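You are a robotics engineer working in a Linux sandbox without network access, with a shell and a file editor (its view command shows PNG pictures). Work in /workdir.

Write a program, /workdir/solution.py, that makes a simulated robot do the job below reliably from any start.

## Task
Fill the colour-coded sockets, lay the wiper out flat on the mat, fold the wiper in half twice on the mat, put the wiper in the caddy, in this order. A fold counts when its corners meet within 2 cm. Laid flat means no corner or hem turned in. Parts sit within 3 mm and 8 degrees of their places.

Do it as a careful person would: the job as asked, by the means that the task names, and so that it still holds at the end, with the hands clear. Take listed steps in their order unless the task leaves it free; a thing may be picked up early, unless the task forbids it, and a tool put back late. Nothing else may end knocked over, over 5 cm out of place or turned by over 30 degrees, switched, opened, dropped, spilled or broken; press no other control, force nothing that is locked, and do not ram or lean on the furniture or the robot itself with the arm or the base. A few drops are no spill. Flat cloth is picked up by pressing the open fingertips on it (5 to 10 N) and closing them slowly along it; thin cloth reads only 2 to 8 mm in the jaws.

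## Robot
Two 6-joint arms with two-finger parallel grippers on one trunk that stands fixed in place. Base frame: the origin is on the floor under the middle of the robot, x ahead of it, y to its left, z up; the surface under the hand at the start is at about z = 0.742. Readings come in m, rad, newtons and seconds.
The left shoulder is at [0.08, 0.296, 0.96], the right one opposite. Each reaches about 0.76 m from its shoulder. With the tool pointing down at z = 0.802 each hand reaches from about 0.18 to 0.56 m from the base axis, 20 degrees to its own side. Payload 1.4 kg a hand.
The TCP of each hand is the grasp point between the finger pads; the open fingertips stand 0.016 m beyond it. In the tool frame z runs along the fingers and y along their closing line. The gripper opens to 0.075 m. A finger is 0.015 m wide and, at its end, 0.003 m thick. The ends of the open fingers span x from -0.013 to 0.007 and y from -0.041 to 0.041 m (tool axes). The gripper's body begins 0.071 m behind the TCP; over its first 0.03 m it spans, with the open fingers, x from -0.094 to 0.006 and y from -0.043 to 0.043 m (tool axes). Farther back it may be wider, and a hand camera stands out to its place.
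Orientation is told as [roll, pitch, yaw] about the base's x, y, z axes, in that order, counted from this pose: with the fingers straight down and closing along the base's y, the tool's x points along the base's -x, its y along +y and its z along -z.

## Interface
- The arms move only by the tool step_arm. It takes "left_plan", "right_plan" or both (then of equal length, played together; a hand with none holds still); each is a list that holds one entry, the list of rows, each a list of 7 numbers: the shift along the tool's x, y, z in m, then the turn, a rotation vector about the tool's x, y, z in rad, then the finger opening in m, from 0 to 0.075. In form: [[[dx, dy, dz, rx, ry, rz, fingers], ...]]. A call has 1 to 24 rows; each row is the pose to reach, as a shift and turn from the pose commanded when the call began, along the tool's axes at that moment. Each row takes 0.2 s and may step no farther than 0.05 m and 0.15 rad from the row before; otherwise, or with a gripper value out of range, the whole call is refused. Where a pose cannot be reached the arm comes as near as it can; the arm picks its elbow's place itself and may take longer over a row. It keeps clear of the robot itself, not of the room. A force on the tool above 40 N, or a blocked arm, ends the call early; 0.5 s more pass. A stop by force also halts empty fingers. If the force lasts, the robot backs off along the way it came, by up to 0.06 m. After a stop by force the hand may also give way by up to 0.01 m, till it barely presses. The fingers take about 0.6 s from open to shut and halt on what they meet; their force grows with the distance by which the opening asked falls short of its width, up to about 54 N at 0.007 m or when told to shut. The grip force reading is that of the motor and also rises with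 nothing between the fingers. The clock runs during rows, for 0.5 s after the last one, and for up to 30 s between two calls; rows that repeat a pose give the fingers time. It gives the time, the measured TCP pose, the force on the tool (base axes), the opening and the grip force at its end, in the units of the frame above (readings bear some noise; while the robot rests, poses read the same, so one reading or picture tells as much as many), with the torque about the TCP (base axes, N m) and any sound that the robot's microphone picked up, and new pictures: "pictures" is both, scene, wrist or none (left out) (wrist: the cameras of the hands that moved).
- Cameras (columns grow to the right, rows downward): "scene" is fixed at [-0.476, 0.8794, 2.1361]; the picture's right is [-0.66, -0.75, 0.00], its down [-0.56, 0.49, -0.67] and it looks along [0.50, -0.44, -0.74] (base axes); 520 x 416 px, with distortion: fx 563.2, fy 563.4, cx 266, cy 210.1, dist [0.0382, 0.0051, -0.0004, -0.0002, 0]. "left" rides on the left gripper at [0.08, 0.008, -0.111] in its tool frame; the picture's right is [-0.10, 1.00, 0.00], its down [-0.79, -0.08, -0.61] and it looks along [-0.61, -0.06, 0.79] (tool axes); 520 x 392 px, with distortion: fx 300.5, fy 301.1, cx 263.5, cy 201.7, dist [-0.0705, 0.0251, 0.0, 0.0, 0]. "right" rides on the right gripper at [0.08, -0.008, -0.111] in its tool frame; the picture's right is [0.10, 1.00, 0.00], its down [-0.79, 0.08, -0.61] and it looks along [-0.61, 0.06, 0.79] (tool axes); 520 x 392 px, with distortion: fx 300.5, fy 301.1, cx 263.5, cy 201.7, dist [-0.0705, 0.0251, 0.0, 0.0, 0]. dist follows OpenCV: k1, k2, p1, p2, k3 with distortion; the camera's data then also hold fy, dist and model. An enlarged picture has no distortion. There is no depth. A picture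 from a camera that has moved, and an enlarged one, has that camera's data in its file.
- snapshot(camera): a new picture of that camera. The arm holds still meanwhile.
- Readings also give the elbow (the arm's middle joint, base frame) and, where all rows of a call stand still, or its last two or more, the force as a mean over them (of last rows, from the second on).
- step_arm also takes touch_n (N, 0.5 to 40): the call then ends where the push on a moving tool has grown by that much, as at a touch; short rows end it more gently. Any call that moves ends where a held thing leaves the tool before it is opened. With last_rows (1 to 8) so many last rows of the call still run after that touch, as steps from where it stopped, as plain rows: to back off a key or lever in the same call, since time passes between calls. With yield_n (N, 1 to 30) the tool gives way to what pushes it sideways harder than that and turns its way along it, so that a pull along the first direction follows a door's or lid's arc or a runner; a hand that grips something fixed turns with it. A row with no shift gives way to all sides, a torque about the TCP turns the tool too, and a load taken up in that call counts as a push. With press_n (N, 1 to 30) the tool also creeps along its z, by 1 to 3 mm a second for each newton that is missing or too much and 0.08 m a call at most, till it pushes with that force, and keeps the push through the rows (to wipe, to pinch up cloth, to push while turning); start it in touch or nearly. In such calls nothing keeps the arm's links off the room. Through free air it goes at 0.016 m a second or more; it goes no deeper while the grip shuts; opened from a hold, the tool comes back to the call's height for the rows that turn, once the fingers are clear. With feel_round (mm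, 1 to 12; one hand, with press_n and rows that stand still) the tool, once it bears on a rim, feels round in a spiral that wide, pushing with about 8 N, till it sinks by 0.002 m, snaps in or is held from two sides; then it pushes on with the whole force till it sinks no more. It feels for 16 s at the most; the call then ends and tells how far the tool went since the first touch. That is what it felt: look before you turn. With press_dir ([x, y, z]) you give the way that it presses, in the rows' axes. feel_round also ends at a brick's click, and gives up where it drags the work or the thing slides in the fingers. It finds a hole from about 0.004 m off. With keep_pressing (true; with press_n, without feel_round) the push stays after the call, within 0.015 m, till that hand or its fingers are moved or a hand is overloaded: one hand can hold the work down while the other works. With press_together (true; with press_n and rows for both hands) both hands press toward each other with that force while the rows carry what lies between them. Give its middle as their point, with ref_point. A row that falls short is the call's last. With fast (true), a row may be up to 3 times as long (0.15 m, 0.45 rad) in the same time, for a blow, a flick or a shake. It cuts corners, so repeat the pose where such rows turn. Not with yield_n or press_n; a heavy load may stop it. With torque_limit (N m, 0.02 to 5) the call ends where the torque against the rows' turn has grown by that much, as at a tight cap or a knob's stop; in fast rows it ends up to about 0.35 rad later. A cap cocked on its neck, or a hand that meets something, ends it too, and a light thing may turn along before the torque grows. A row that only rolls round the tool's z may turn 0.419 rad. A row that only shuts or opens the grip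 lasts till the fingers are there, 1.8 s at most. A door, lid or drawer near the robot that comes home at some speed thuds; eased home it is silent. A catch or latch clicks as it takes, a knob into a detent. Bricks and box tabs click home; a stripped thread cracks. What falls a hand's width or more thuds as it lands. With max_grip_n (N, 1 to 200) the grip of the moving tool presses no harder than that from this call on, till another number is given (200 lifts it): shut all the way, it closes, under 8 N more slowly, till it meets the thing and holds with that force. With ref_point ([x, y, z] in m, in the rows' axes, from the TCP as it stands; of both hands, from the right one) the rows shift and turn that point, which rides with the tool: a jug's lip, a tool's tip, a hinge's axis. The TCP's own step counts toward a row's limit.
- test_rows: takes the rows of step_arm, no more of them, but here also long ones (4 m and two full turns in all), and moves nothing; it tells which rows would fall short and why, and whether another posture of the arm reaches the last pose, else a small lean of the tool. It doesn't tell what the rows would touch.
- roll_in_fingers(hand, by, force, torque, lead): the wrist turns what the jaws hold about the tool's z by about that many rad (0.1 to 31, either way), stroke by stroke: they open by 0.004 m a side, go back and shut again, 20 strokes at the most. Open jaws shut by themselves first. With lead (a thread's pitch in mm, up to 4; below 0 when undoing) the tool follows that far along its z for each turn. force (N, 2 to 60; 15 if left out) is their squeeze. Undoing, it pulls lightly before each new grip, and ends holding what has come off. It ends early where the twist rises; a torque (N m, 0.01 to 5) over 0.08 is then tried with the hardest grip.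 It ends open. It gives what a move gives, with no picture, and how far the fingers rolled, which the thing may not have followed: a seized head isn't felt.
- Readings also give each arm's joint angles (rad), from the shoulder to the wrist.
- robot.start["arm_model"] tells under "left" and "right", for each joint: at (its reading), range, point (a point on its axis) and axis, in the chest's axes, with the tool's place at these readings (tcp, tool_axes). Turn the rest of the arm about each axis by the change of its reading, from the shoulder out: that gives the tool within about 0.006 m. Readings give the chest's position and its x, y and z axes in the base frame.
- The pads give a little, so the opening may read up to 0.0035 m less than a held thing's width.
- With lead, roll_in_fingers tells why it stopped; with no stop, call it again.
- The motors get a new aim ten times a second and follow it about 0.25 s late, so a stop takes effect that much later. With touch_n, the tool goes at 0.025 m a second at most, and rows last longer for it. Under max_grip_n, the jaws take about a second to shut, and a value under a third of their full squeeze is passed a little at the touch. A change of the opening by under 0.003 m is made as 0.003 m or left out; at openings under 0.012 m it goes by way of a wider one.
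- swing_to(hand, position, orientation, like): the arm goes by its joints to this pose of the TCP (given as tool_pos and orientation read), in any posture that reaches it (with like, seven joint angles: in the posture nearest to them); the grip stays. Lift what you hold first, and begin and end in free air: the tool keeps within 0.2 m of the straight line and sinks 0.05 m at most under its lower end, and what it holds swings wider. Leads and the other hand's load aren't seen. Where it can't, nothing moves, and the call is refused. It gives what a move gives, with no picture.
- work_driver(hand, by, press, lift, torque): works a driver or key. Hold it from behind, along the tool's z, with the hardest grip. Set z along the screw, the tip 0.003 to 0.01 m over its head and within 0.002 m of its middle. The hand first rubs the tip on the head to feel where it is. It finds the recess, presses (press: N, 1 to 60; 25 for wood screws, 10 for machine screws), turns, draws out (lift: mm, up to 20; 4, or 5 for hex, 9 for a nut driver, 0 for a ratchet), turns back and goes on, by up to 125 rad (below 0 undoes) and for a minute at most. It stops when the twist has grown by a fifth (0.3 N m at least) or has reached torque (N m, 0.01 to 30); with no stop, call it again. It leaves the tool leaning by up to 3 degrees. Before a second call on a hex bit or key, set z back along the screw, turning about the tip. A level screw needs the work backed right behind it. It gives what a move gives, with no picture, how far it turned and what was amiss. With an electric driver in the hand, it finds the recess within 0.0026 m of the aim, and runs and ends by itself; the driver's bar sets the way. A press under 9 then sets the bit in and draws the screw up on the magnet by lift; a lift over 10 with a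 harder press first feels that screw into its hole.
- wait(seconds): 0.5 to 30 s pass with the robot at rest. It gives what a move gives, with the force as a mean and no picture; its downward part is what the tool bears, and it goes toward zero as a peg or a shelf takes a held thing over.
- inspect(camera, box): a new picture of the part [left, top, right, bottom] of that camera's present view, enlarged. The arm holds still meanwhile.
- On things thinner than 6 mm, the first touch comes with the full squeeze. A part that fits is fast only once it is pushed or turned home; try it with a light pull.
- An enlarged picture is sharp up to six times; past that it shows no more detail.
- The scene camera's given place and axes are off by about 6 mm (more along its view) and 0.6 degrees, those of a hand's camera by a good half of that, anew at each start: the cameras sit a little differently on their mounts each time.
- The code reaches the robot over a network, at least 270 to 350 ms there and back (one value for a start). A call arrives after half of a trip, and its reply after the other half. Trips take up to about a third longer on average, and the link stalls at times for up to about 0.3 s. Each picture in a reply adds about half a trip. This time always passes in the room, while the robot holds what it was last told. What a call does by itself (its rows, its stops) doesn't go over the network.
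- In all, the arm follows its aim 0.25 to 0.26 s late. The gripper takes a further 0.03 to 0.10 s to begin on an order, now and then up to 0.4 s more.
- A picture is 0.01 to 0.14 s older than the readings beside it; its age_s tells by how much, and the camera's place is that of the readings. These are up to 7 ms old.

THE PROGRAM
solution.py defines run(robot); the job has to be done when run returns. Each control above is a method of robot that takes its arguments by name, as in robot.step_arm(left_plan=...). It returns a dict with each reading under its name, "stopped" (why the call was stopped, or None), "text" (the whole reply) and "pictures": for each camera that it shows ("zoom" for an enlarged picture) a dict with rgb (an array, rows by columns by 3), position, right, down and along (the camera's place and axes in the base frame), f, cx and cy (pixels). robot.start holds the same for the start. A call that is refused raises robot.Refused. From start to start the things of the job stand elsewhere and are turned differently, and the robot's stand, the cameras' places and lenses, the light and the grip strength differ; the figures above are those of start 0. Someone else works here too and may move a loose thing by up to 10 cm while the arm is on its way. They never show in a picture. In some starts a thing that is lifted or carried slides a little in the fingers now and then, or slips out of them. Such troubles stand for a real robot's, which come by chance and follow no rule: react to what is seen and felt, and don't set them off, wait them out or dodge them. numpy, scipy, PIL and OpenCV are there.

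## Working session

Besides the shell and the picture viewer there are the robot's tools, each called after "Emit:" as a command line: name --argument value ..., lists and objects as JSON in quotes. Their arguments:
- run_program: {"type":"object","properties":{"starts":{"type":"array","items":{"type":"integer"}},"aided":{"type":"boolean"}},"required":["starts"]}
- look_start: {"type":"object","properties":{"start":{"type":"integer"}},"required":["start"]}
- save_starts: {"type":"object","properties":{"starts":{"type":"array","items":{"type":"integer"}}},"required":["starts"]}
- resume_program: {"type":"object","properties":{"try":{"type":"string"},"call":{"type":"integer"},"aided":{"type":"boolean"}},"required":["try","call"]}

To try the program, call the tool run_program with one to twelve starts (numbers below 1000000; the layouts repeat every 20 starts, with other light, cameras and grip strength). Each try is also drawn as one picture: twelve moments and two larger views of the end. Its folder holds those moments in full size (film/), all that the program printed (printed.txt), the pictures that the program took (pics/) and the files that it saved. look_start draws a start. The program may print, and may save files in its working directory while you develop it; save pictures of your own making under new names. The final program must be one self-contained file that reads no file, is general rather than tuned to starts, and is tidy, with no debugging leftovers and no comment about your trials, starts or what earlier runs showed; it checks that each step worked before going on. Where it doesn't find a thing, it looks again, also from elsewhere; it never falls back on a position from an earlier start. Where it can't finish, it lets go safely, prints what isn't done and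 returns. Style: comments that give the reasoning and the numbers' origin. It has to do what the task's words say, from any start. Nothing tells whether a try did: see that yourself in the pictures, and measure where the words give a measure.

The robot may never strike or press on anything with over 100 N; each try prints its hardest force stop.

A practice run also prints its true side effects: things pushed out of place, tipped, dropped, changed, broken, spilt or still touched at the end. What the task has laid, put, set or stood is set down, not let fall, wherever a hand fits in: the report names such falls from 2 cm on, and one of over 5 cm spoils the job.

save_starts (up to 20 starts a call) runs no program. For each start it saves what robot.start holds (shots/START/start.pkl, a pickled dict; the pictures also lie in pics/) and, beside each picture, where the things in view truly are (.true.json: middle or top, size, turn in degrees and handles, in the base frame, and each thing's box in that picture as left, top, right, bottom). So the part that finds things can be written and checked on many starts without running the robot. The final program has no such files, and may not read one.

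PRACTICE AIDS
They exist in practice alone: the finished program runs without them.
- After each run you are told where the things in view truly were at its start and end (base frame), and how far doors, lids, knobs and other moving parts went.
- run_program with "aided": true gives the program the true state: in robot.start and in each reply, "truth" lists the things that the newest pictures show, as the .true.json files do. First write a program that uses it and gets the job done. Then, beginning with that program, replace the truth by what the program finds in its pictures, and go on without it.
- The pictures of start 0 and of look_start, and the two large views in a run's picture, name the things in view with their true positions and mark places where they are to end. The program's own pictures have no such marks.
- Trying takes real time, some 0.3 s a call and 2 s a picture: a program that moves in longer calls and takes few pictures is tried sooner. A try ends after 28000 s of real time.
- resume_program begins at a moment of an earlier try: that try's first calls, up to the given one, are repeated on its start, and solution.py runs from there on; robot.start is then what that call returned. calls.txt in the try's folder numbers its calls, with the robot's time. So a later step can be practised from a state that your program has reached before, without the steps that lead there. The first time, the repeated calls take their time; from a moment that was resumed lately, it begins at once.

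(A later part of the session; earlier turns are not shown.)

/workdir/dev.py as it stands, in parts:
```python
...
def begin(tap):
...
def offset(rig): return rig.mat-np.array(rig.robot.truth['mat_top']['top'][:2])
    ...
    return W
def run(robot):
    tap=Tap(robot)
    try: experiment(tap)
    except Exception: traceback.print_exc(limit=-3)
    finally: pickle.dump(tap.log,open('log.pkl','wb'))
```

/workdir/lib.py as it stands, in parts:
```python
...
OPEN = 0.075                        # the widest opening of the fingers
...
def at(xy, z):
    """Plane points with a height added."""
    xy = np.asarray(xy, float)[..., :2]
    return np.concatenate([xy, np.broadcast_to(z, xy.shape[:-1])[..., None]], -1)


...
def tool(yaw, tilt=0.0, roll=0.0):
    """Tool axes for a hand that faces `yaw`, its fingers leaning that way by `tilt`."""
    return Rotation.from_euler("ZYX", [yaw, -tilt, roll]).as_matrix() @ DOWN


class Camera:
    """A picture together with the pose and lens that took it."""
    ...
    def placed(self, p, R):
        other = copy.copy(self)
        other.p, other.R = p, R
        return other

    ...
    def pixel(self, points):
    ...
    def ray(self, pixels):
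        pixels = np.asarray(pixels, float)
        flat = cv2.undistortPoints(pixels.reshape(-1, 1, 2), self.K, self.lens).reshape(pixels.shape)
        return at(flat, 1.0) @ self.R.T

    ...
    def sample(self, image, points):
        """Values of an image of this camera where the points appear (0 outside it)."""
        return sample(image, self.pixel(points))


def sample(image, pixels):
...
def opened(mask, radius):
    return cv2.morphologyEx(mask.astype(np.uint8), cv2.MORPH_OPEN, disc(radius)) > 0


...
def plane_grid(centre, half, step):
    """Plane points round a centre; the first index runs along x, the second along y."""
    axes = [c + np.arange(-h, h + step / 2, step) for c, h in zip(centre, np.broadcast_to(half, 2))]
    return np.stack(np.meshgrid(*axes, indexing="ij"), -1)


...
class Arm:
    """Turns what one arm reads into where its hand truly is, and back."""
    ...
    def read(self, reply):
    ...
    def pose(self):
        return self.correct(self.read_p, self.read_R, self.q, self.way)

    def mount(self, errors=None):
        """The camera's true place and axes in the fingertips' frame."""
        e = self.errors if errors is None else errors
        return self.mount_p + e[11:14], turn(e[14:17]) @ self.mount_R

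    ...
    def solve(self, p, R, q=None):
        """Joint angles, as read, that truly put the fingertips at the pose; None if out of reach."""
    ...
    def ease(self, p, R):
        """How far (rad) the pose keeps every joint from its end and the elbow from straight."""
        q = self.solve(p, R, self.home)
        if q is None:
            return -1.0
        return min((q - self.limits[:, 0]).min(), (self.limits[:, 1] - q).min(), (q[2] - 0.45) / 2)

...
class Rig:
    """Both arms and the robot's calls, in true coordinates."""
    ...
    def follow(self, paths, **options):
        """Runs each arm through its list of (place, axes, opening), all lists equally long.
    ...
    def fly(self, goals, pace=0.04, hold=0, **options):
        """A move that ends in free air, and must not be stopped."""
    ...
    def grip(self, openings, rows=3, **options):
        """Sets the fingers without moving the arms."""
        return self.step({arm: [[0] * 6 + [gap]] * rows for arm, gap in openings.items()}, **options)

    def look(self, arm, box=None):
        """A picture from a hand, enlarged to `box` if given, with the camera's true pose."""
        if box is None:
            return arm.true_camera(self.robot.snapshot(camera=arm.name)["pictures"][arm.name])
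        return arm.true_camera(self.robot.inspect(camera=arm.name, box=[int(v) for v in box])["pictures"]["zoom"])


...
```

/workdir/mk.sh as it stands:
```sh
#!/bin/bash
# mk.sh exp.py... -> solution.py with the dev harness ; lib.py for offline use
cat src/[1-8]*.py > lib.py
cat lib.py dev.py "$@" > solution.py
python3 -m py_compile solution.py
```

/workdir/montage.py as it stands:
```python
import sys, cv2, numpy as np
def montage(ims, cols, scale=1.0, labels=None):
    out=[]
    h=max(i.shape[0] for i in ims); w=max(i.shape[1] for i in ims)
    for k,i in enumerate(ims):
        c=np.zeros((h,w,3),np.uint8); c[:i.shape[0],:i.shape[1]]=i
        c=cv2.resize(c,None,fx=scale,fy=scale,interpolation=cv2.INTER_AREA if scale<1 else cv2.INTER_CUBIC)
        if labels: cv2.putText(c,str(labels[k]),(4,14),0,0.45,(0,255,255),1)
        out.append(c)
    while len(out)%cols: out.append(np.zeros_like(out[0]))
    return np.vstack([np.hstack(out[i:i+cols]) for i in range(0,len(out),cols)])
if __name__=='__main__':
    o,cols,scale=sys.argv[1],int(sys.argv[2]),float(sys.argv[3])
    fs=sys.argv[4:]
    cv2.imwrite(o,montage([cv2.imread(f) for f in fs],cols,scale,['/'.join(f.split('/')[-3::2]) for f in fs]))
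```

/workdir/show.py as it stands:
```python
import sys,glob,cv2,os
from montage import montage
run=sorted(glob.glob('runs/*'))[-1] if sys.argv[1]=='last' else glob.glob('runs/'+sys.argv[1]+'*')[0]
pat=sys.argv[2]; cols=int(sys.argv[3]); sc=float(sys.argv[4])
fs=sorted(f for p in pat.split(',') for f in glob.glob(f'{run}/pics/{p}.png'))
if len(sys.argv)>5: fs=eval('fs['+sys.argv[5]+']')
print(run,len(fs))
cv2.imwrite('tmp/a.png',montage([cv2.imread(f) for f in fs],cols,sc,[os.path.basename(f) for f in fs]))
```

```bash
cd /workdir && cat > p1.py <<'E'
def experiment(tap):
    rig=begin(tap); l=rig.left
    c=rig.mat+[0.04,0.345]
    for d,z,yaw,tilt in (([-0.27,0.0],0.93,0,-0.3),([-0.2,0.0],0.86,0,-0.3),([-0.12,0.0],0.86,0,-0.5),([-0.12,0.12],0.86,-1.0,-0.2),([-0.12,0.0],0.86,0,0)):
        p=at(c+d,z); R=tool(yaw,tilt); print(l.ease(p,R))
        if l.ease(p,R)<0.02: continue
        rig.fly({l:(p,R,OPEN)},hold=1); cam=rig.look(l)
        u,v=cam.pixel(at(c+[-0.13,0],0.764)); rig.look(l,[max(u-130,0),max(v-98,0),min(u+130,520),min(v+98,392)])
    rig.fly({l:(at(rig.mat+[0.0,0.1],0.9),tool(0,0.6),OPEN)},hold=1); rig.look(l); rig.look(l,[130,60,390,256])
E
./mk.sh ecloth.py p1.py
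```

```text
(no output)
```

Emit:
resume_program --try "010_start0" --call 50 --aided true

```text
start 0: the program ran to its end; ended at 90 s after 18 calls; force stops 0; side effects: none; picture: runs/032_start0/film.png
truly, at the start (base frame, m): oil dropper middle [0.234, 0.334, 0.782], turned 131.0 degrees; tip brush middle [0.233, 0.413, 0.776], turned 118.0 degrees; green gauge middle [0.215, 0.179, 0.773], turned -56.0 degrees; red gauge middle [0.249, 0.243, 0.773], turned -59.0 degrees; wax stick middle [0.323, 0.478, 0.771], turned -139.0 degrees; wiper middle [0.451, -0.362, 0.742], its own corners [[0.273, -0.248, 0.744], [0.298, -0.513, 0.742], [0.635, -0.481, 0.741], [0.603, -0.205, 0.743]], 99% lying open; mat top [0.42, -0.07, 0.742], turned -90.0 degrees; caddy top [0.488, 0.275, 0.744], turned -90.0 degrees; caddy middle [0.46, 0.275, 0.752], turned -90.0 degrees
truly, at the end (base frame, m): oil dropper middle [0.234, 0.334, 0.782], turned 131.0 degrees; tip brush middle [0.233, 0.413, 0.776], turned 118.0 degrees; red gauge middle [0.249, 0.243, 0.773], turned -59.0 degrees; wax stick middle [0.323, 0.478, 0.771], turned -139.0 degrees; wiper middle [0.451, -0.362, 0.742], its own corners [[0.273, -0.248, 0.744], [0.298, -0.513, 0.742], [0.635, -0.481, 0.741], [0.603, -0.205, 0.743]], 99% lying open; mat top [0.42, -0.07, 0.742], turned -90.0 degrees; caddy top [0.488, 0.275, 0.744], turned -90.0 degrees; caddy middle [0.46, 0.275, 0.752], turned -90.0 degrees; leaflet middle [0.769, 0.01, 0.873], turned -90.0 degrees
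0.14301893708623625
0.39150512819199035
0.030104261221391537
0.539973807456345
0.5965703938528994
```

```bash
cd /workdir && python3 show.py last '*' 3 1.0
```

```text
runs/032_start0 12
```

View /workdir/tmp/a.png

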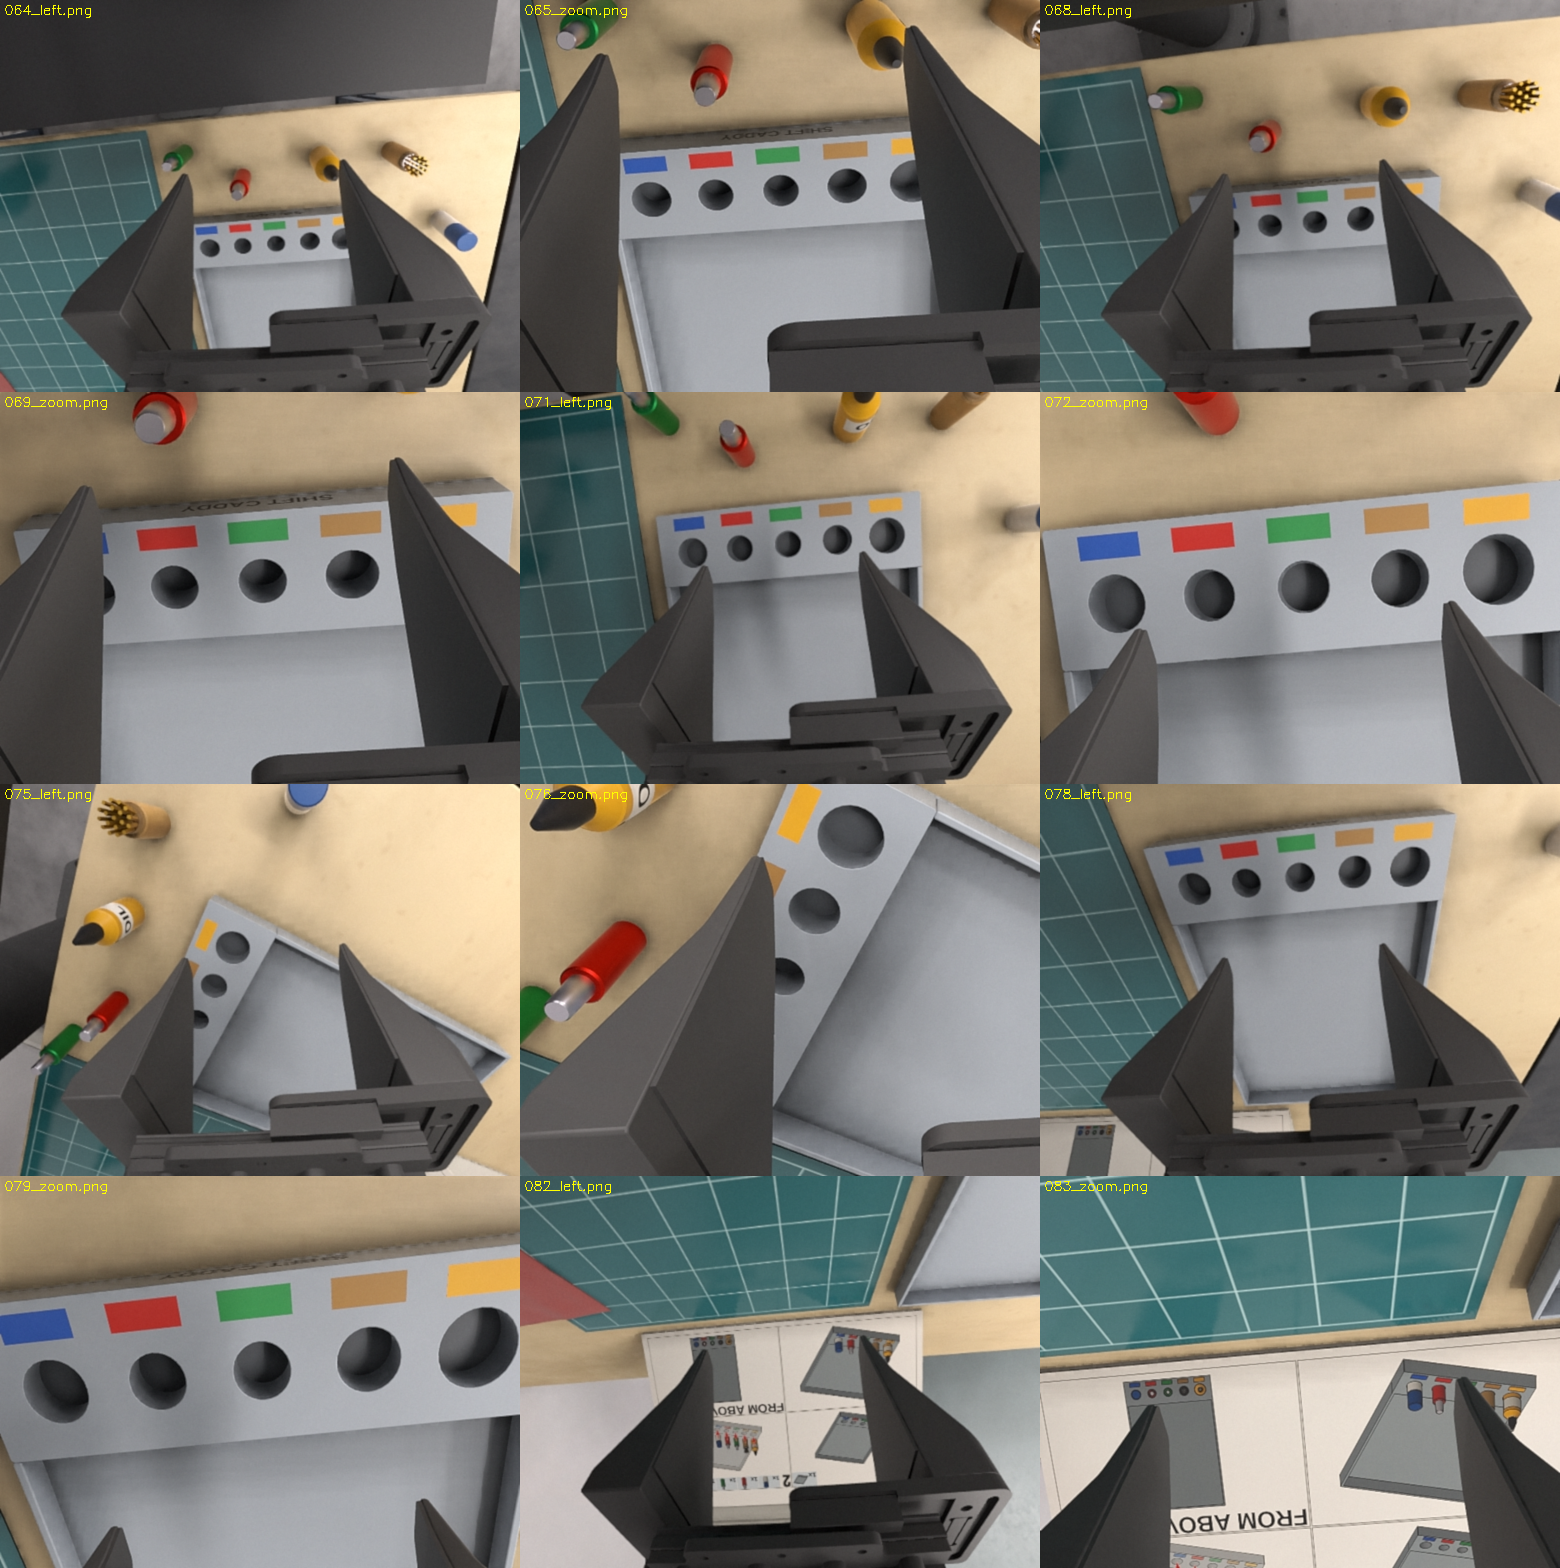

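```bash
cd /workdir && python3 - <<'E'
s=open('dev.py').read()
s=s.replace("def run(robot):","""_CAMS=[]; _look=Rig.look
def _spy(rig,arm,box=None):
    c=_look(rig,arm,box); r=rig.robot
    _CAMS.append(dict(cam=dict(c.__dict__),arm=arm.name,pose=arm.pose,width=arm.width,mount=arm.mount(),mat=rig.mat,truth=dict(r.truth),n=r.base+len(r.log)-1,note=getattr(rig,'note',''),zoom=box is not None)); return c
Rig.look=_spy
def run(robot):""")
s=s.replace("finally: pickle.dump(tap.log,open('log.pkl','wb'))","finally: pickle.dump([(n,k,{a:b for a,b in o.items() if a!='pictures'}) for n,k,o in tap.log],open('log.pkl','wb')); pickle.dump(_CAMS,open('cams.pkl','wb'))")
open('dev.py','w').write(s)
E
cat > off.py <<'E'
import pickle,glob,sys
from lib import *
np.set_printoptions(linewidth=200, suppress=True, precision=4)
def rundir(r): return sorted(glob.glob('runs/*'))[-1] if r=='last' else (r if r.startswith('runs') else glob.glob('runs/'+r+'*')[0])
def cams(r):
    out=[]
    for d in pickle.load(open(rundir(r)+'/cams.pkl','rb')):
        c=Camera.__new__(Camera); c.__dict__.update(d['cam']); c.d=d; out.append(c)
    return out
def save(img,name='tmp/a.png'): cv2.imwrite(name,np.ascontiguousarray(np.clip(img,0,255).astype(np.uint8)[...,::-1]) if img.ndim==3 else np.clip(img,0,255).astype(np.uint8))
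def start(s): return pickle.load(open(f'shots/{s}/start.pkl','rb'))
E
python3 - <<'E'
from off import *
a=Arm(start(0),'left')
for z in (0.9,0.95,1.0,1.05,1.1):
    for tilt in (-0.3,-0.15,0,0.2):
        print(z,tilt,' '.join('%5.2f'%a.ease(np.array([x,0.3,z]),tool(0,tilt)) for x in np.arange(0.15,0.56,0.05)))
print(a.limits)
E
du -sh runs; df -h . | tail -1
```

```text
0.9 -0.3  0.26  0.28  0.25  0.20  0.11 -1.00 -1.00 -1.00 -1.00
0.9 -0.15  0.29  0.35  0.36  0.34  0.27  0.17 -1.00 -1.00 -1.00
0.9 0  0.33  0.43  0.48  0.48  0.44  0.37  0.26  0.03 -1.00
0.9 0.2  0.35  0.51  0.61  0.66  0.67  0.63  0.54  0.37  0.11
0.95 -0.3  0.04  0.07  0.06  0.01 -1.00 -1.00 -1.00 -1.00 -1.00
0.95 -0.15  0.08  0.14  0.16  0.14  0.08 -1.00 -1.00 -1.00 -1.00
0.95 0  0.13  0.22  0.27  0.28  0.25  0.18  0.05 -1.00 -1.00
0.95 0.2  0.17  0.31  0.41  0.46  0.47  0.44  0.37  0.24 -1.00
1.0 -0.3 -1.00 -1.00 -1.00 -1.00 -1.00 -1.00 -1.00 -1.00 -1.00
1.0 -0.15 -1.00 -1.00 -1.00 -1.00 -1.00 -1.00 -1.00 -1.00 -1.00
1.0 0 -1.00  0.03  0.07  0.08  0.05 -1.00 -1.00 -1.00 -1.00
1.0 0.2  0.01  0.13  0.21  0.26  0.27  0.24  0.16 -1.00 -1.00
1.05 -0.3 -1.00 -1.00 -1.00 -1.00 -1.00 -1.00 -1.00 -1.00 -1.00
1.05 -0.15 -1.00 -1.00 -1.00 -1.00 -1.00 -1.00 -1.00 -1.00 -1.00
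1.05 0 -1.00 -1.00 -1.00 -1.00 -1.00 -1.00 -1.00 -1.00 -1.00
1.05 0.2 -1.00 -1.00  0.02  0.06  0.06  0.01 -1.00 -1.00 -1.00
1.1 -0.3 -1.00 -1.00 -1.00 -1.00 -1.00 -1.00 -1.00 -1.00 -1.00
1.1 -0.15 -1.00 -1.00 -1.00 -1.00 -1.00 -1.00 -1.00 -1.00 -1.00
1.1 0 -1.00 -1.00 -1.00 -1.00 -1.00 -1.00 -1.00 -1.00 -1.00
1.1 0.2 -1.00 -1.00 -1.00 -1.00 -1.00 -1.00 -1.00 -1.00 -1.00
[[-2.5831  3.0194]
 [-1.5359  2.0595]
 [ 0.0349  3.0543]
 [-1.5359  1.5359]
 [ 0.0349  3.1067]
 [-2.0595  2.0595]]
747M	runs
/dev/vda        252G  2.2G   79G   3% /
```

```bash
cd /workdir && cat > p1.py <<'E'
def experiment(tap):
    rig=begin(tap); l=rig.left
    c=rig.mat+[0.04,0.345]
    for d,z,yaw,tilt in (([-0.12,0.0],0.86,0,-0.4),([-0.09,0.0],0.86,0,0),([-0.12,0.0],0.86,-1.57,0)):
        p=at(c+d,z); R=tool(yaw,tilt)
        rig.fly({l:(p,R,OPEN)},hold=1); cam=rig.look(l)
        u,v=cam.pixel(at(c+[-0.13,0],0.764)); rig.look(l,[max(u-160,0),max(v-120,0),min(u+160,520),min(v+120,392)])
    rig.fly({l:(at(c+[0.0,0.12],0.82),tool(0),OPEN)},hold=1); rig.look(l)
    rig.grip({l:0.035}); rig.look(l); rig.grip({l:0.0}); rig.look(l); rig.grip({l:OPEN})
    rig.fly({l:(at(c+[0.0,0.12],0.88),tool(0),OPEN)})
    for name in ('wax stick','red gauge','tip brush','oil dropper'):
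        xy=np.array(tap.truth[name]['centre'][:2])+offset(rig)
        p=at(xy+[-0.0,0.11],0.85); R=tool(-1.57,0.6)
        if l.ease(p,R)<0.02: p=at(xy+[-0.0,-0.11],0.85); R=tool(1.2,0.6)
        rig.fly({l:(p,R,OPEN)},hold=1); cam=rig.look(l); u,v=cam.pixel(at(xy,0.78)); rig.look(l,[max(u-80,0),max(v-60,0),min(u+80,520),min(v+60,392)])
E
./mk.sh ecloth.py p1.py
```

```text
(no output)
```

Emit:
resume_program --try "010_start0" --call 50 --aided true

```text
start 0: the program ran to its end; ended at 98 s after 20 calls; force stops 0; side effects: none; picture: runs/033_start0/film.png
truly, at the start (base frame, m): oil dropper middle [0.234, 0.334, 0.782], turned 131.0 degrees; tip brush middle [0.233, 0.413, 0.776], turned 118.0 degrees; green gauge middle [0.215, 0.179, 0.773], turned -56.0 degrees; red gauge middle [0.249, 0.243, 0.773], turned -59.0 degrees; wax stick middle [0.323, 0.478, 0.771], turned -139.0 degrees; wiper middle [0.451, -0.362, 0.742], its own corners [[0.273, -0.248, 0.744], [0.298, -0.513, 0.742], [0.635, -0.481, 0.741], [0.603, -0.205, 0.743]], 99% lying open; mat top [0.42, -0.07, 0.742], turned -90.0 degrees; caddy top [0.488, 0.275, 0.744], turned -90.0 degrees; caddy middle [0.46, 0.275, 0.752], turned -90.0 degrees
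truly, at the end (base frame, m): oil dropper middle [0.234, 0.334, 0.782], turned 131.0 degrees; tip brush middle [0.233, 0.413, 0.776], turned 118.0 degrees; red gauge middle [0.249, 0.243, 0.773], turned -59.0 degrees; wax stick middle [0.323, 0.478, 0.771], turned -139.0 degrees; wiper middle [0.451, -0.362, 0.742], its own corners [[0.273, -0.248, 0.744], [0.298, -0.513, 0.742], [0.635, -0.481, 0.741], [0.603, -0.205, 0.743]], 99% lying open; mat top [0.42, -0.07, 0.742], turned -90.0 degrees; caddy middle [0.46, 0.275, 0.752], turned -90.0 degrees
Traceback (most recent call last):
  File "solution.py", line 410, in fly
    stopped = self.move(goals, pace, hold, **options)
  File "solution.py", line 406, in move
    return self.follow(self.line(goals, pace, hold), **options)
           ~~~~~~~~~~~^^^^^^^^^^^^^^^^^^^^^^^^^^^^^^^^^^^^^^^^^
  File "solution.py", line 371, in follow
    raise Unfinished(f"the {arm.name} hand can't reach {np.round(p, 3)}")
<run_path>.Unfinished: the left hand can't reach [0.265 0.16  0.85 ]
```

```bash
cd /workdir && python3 show.py last '*' 3 1.0 '6:'
```

```text
runs/033_start0 5
```

View /workdir/tmp/a.png

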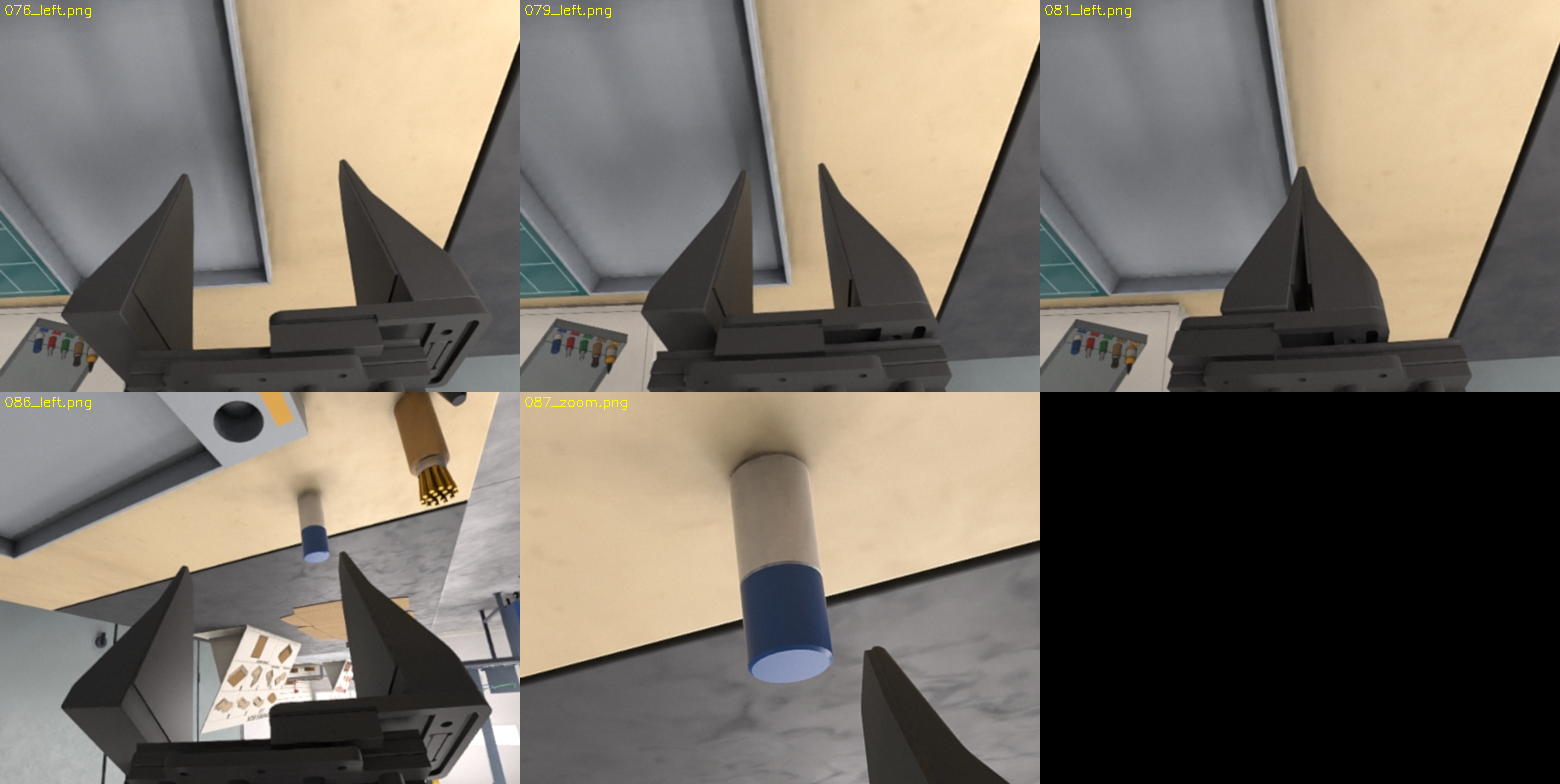

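```bash
cd /workdir && python3 - <<'E'
from off import *
from montage import montage
C=cams('033')
c=C[6]; mp,mR=c.d['mount']; k=c.placed(mp,mR)
def tri(a,b,dy):
    ra,rb=k.ray(a),k.ray(b); s=np.linalg.lstsq(np.c_[ra,-rb],-np.array([0,dy,0]),rcond=None)[0]; return (k.p+s[0]*ra)*1000
print(tri((63,316),(122,307),0.02),tri((185,174),(224,170),0.02),tri((343,160),(302,163),-0.02),tri((491,316),(418,326),-0.02),tri((134,292),(194,287),0.02),tri((398,274),(331,279),-0.02))
ims=[]
mat=c.d['mat']; cad=mat+[0.04,0.345]
for i in (1,3,5):
    g=plane_grid(cad+[-0.135,0],(0.045,0.125),0.0002); im=C[i].sample(C[i].rgb,at(g,0.764)); ims.append(im[...,::-1].astype(np.uint8))
    grey=im.mean(-1); L,n=ndimage.label(opened((grey<0.8*np.median(grey[330:350,300:900]))&(im.max(-1)-im.min(-1)<25),3))
    for j in range(1,n+1):
        m=L==j
        if 5000<m.sum()<25000: print(i,'hole',(g[m].mean(0)-cad)*1000,2*np.sqrt(m.sum()/np.pi)*0.2)
    L,n=ndimage.label(opened(im.max(-1)-im.min(-1)>50,3))
    for j in range(1,n+1):
        m=L==j
        if 3000<m.sum()<12000: print(i,'label',(g[m].mean(0)-cad)*1000,g[m].std(0)*1000*12**.5,im[m].mean(0).round())
cv2.imwrite('tmp/a.png',np.vstack(ims))
E
```

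```text
[  4.2768 -63.2858 -77.197 ] [  5.2644 -39.3182  -0.0793] [ 5.5278 39.3991  0.1613] [  4.8882  62.0327 -84.8013] [  5.4373 -41.4993 -70.0611] [  7.738   41.1106 -70.9323]
1 hole [-125.4962 -122.1333] 23.93440903735132
1 hole [-132.2417   81.0008] 28.70522084518438
1 hole [-132.3119  -79.3758] 25.261584665678907
1 hole [-132.2633   40.8775] 23.730326290328748
1 hole [-132.3005  -39.3036] 22.228783199285157
1 hole [-132.2718    0.716 ] 21.80196749929994
1 label [-156.4185  -39.5207] [10.0982 25.8057] [149.  47.  43.]
1 label [-156.3054   80.8827] [10.2754 26.3366] [189. 142.  66.]
1 label [-156.4052  -79.6058] [ 9.7484 25.6595] [ 44.  69. 128.]
1 label [-156.3647   40.7867] [ 9.298  25.2906] [141. 106.  69.]
1 label [-156.3252    0.629 ] [ 8.7735 24.5   ] [ 53. 114.  65.]
1 label [-108.7035  121.7047] [39.9296  7.3783] [182. 161. 131.]
3 hole [-132.1985   80.2312] 28.72473071362332
3 hole [-132.4417  -79.9124] 25.20305029311885
3 hole [-132.2598   40.1701] 23.75392255280872
3 hole [-132.3821  -39.8879] 22.07589563625519
3 hole [-132.3338    0.1283] 21.756367646065005
3 label [-156.5  -80.1] [ 9.9678 25.9164] [ 49.  76. 140.]
3 label [-156.4048  -40.0431] [10.1588 26.0806] [164.  51.  47.]
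3 label [-156.3868   -0.0491] [ 9.3518 25.228 ] [ 60. 128.  74.]
3 label [-155.1573   39.3628] [ 7.4289 25.382 ] [157. 118.  77.]
5 hole [-132.187   -79.7266] 25.370219838513805
5 hole [-132.3315   40.5343] 23.68521360280107
5 hole [-132.2641  -39.4915] 21.950962924427145
5 hole [-132.3037    0.5094] 21.76689916793039
5 label [-156.2994  -39.9462] [ 9.9364 26.0786] [150.  45.  40.]
5 label [-156.2091  -79.9268] [ 9.6958 25.4749] [ 44.  68. 128.]
5 label [-156.3684   40.3018] [ 9.4321 25.5251] [140. 102.  61.]
5 label [-156.3284    0.214 ] [ 8.98   24.9563] [ 47. 113.  61.]
```

View /workdir/tmp/a.png

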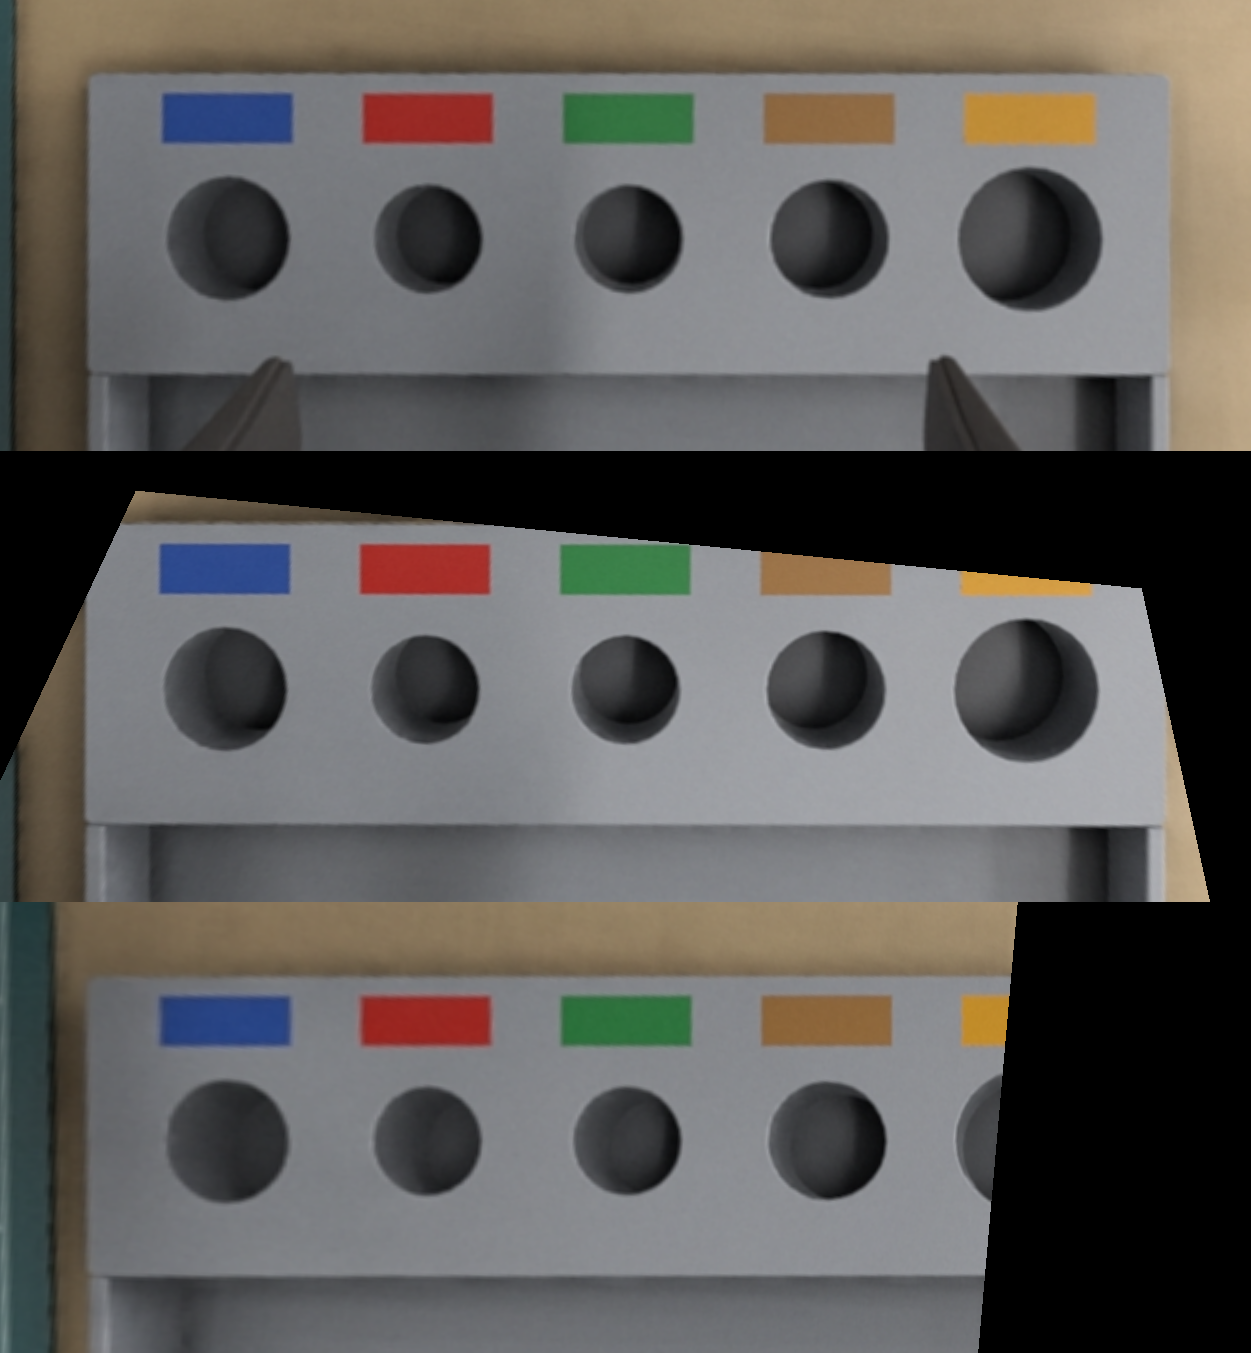

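```bash
cd /workdir && cat > p2.py <<'E'
def experiment(tap):
    rig=begin(tap); l=rig.left
    c=rig.mat+[0.04,0.345]; p=at(c+[-0.13,0],0.86); R=tool(0.6)
    rig.fly({l:(p,R,0.02)},hold=1)
    rng=np.random.default_rng(0); out=[]
    for i in range(26):
        d=rng.normal(size=3)*(0.01 if i<8 else 0.002)
        if i>=18: d=np.array([0,0,0.01*(3-abs(i-21))])
        q0=l.q; qc=l.solve(p+d,R); rig.follow({l:[(p+d,R,0.02)]})
        print(((qc-q0)*1000).round().astype(int),((qc-l.q)*1000).round().astype(int),((p+d-l.pose[0])*1000).round(1),l.force)
    print(l.q, tap.log[-1][2]['text'])
E
./mk.sh ecloth.py p2.py; python3 - <<'E'
from off import *
C=cams('033'); c=C[6]; mp,mR=c.d['mount']; k=c.placed(mp,mR)
for px,y in (((192,185),-.0375),((192,200),-.0375),((192,250),-.0375),((192,300),-.0375),((192,345),-.0375),((192,300),-.041),((192,345),-.041),((340,170),.0375),((348,250),.0375),((356,305),.0375)):
    r=k.ray(px); print(px,(k.p+r*(y-k.p[1])/r[1])*1000)
E
```

```text
(192, 185) [ -1.8437 -37.5      0.1644]
(192, 200) [ -6.7885 -37.5     -6.1491]
(192, 250) [-22.2227 -37.5    -26.3069]
(192, 300) [-36.2231 -37.5    -45.2404]
(192, 345) [-47.7785 -37.5    -61.3362]
(192, 300) [-45.2985 -41.     -38.9671]
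(192, 345) [-57.7374 -41.     -56.2934]
(340, 170) [ 1.9407 37.5    -2.9939]
(348, 250) [-25.3855  37.5    -30.1526]
(356, 305) [-37.9194  37.5    -51.6059]
```

Emit:
resume_program --try "010_start0" --call 50 --aided true

```text
start 0: the program ran to its end; ended at 99 s after 27 calls; force stops 0; side effects: none; picture: runs/034_start0/film.png
truly, at the start (base frame, m): oil dropper middle [0.234, 0.334, 0.782], turned 131.0 degrees; tip brush middle [0.233, 0.413, 0.776], turned 118.0 degrees; green gauge middle [0.215, 0.179, 0.773], turned -56.0 degrees; red gauge middle [0.249, 0.243, 0.773], turned -59.0 degrees; wax stick middle [0.323, 0.478, 0.771], turned -139.0 degrees; wiper middle [0.451, -0.362, 0.742], its own corners [[0.273, -0.248, 0.744], [0.298, -0.513, 0.742], [0.635, -0.481, 0.741], [0.603, -0.205, 0.743]], 99% lying open; mat top [0.42, -0.07, 0.742], turned -90.0 degrees; caddy top [0.488, 0.275, 0.744], turned -90.0 degrees; caddy middle [0.46, 0.275, 0.752], turned -90.0 degrees
truly, at the end (base frame, m): oil dropper middle [0.234, 0.334, 0.782], turned 131.0 degrees; tip brush middle [0.233, 0.413, 0.776], turned 118.0 degrees; green gauge middle [0.215, 0.179, 0.773], turned -56.0 degrees; red gauge middle [0.249, 0.243, 0.773], turned -59.0 degrees; wax stick middle [0.323, 0.478, 0.771], turned -139.0 degrees; wiper middle [0.451, -0.362, 0.742], its own corners [[0.273, -0.248, 0.744], [0.298, -0.513, 0.742], [0.635, -0.481, 0.741], [0.603, -0.205, 0.743]], 99% lying open; mat top [0.42, -0.07, 0.742], turned -90.0 degrees; caddy top [0.488, 0.275, 0.744], turned -90.0 degrees; caddy middle [0.46, 0.275, 0.752], turned -90.0 degrees
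2  1 -1 -3] [0.2 1.5 1.3] [ 0.3  0.3 -0.1]
[  8  32 -88  50  -1   8] [ 1  5 -5  5 -1  2] [ 0.  -0.8 -0.1] [-1.4  0.   0. ]
[-50  43 -60  23   0 -49] [-2  4 -5  4  0 -1] [1.1 0.9 0.3] [-1.8 -0.5 -0.4]
[ 52  30 -59  32  -1  52] [ 4  7 -5  4 -1  4] [ 0.3 -1.7 -1. ] [-1.7  1.1 -0.2]
[-18 -27  61 -28   0 -17] [-1 -6  3 -6  0 -1] [1.  0.7 0.5] [ 1.3 -0.1  0.5]
[  3 -22  14  -1  -1   3] [ 1 -2  2 -1 -1  3] [0.3 0.1 0.2] [ 2.  -0.3  0.2]
[-1 -2  5 -4  0  1] [ 1 -2  3 -2  0  1] [ 0.1  0.  -0. ] [-0.3 -0.4  0.2]
[ -1   8 -13   5   0  -2] [-1  6 -6  3  0 -2] [ 1.3  1.1 -0.1] [0.4 0.  0.1]
[ 1 -4  2  4  0  1] [-1 -2  2  3  0  1] [-0.7  0.4  0.6] [0.7 0.6 0.5]
[  6  11 -20  12  -1   8] [ 3  9 -8  5 -1  5] [ 1.2 -1.4 -0.3] [-1.3  1.6  0.2]
[-10  12  -1  -5   0  -8] [ 0  5 -1 -4  0  0] [ 0.9  0.9 -0.8] [0.2 0.3 0.2]
[ -4 -12   5   7   0  -5] [ 0 -7  4  1  0 -3] [-0.3  0.7  1.3] [ 1.7 -0.5 -0.7]
[ 1 13 -7 -8  0 -2] [ 1  4  0 -3  0 -2] [ 1.   0.3 -1.3] [ 0.  -0.3  0.7]
[  9 -18  25  -6   0   7] [ 3 -7  5 -6  0  4] [ 0.3 -1.5  0.4] [ 1.   0.4 -1. ]
[ 3  3 -2 -9  0  4] [ 5  3 -2 -6  0  4] [ 1.9 -1.8 -0.7] [-0.3 -0.6 -0.7]
[  5 -12 -27  33   0   4] [ 3 -7 -4  2  0  4] [ 1.3 -1.3  2.2] [ 0.5 -0.4 -1. ]
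[  3 -20 -30  42   0   4] [ 3 -8 -2  5  0  4] [ 0.4 -1.2  2.7] [-0.3 -0.1 -0.7]
[  3 -20 -29  44   0   3] [ 3 -6 -3  4  0  3] [ 0.6 -1.5  2.3] [ 0.   0.7 -1. ]
[  3   6  24 -35   0   4] [ 5  5  5 -2  0  4] [-1.3 -1.5 -2.3] [ 0.7 -0.2  0.6]
[  5  18  31 -42   0   4] [ 3  2  3 -3  0  4] [-0.4 -1.5 -1.4] [0.  0.2 0.7]
[  3  17  28 -42   0   4] [ 3  3  4 -2  0  2] [-0.9 -1.1 -1.5] [0.3 0.3 0.3]
[  3  19  27 -42   0   2] [ 2  3  0 -2  0  2] [-0.4 -1.1 -1.2] [ 0.7  0.4 -0.4]
[-0.009  0.234  2.032  0.883  1.553  0.609] time_s: 99.3
left_tool_pos: [0.3308, 0.2744, 0.8667]
left_orientation: [-0.01, 0.016, 0.618]
left_ft_force: [0.7, 0.4, -0.4]
left_torque: [-0.02, 0.02, -0.01]
left_finger_gap: 0.0204
left_grasp_force: 0.0
left_joint angles: [-0.009, 0.234, 0.0, 2.032, 0.883, 1.553, 0.609]
left_elbow: [0.1411, 0.3012, 1.217]
right_tool_pos: [0.2646, -0.4118, 0.9455]
right_orientation: [0.005, 0.023, 0.012]
right_ft_force: [-0.1, 0.2, 0.6]
right_torque: [0.05, 0.0, -0.03]
right_finger_gap: 0.0749
right_grasp_force: 0.0
right_joint angles: [-0.419, 0.033, 0.0, 1.934, 1.197, 1.574, -0.429]
right_elbow: [0.086, -0.3119, 1.2239]
left joints allow a turn about the tool's z of: [2.793, -1.396]
chest position: [0.0002, 0.0003, 0.96]
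chest axes: [[1.0, 0.0, 0.0], [0.0, 1.0, 0.0], [0.0, 0.0, 1.0]]
```

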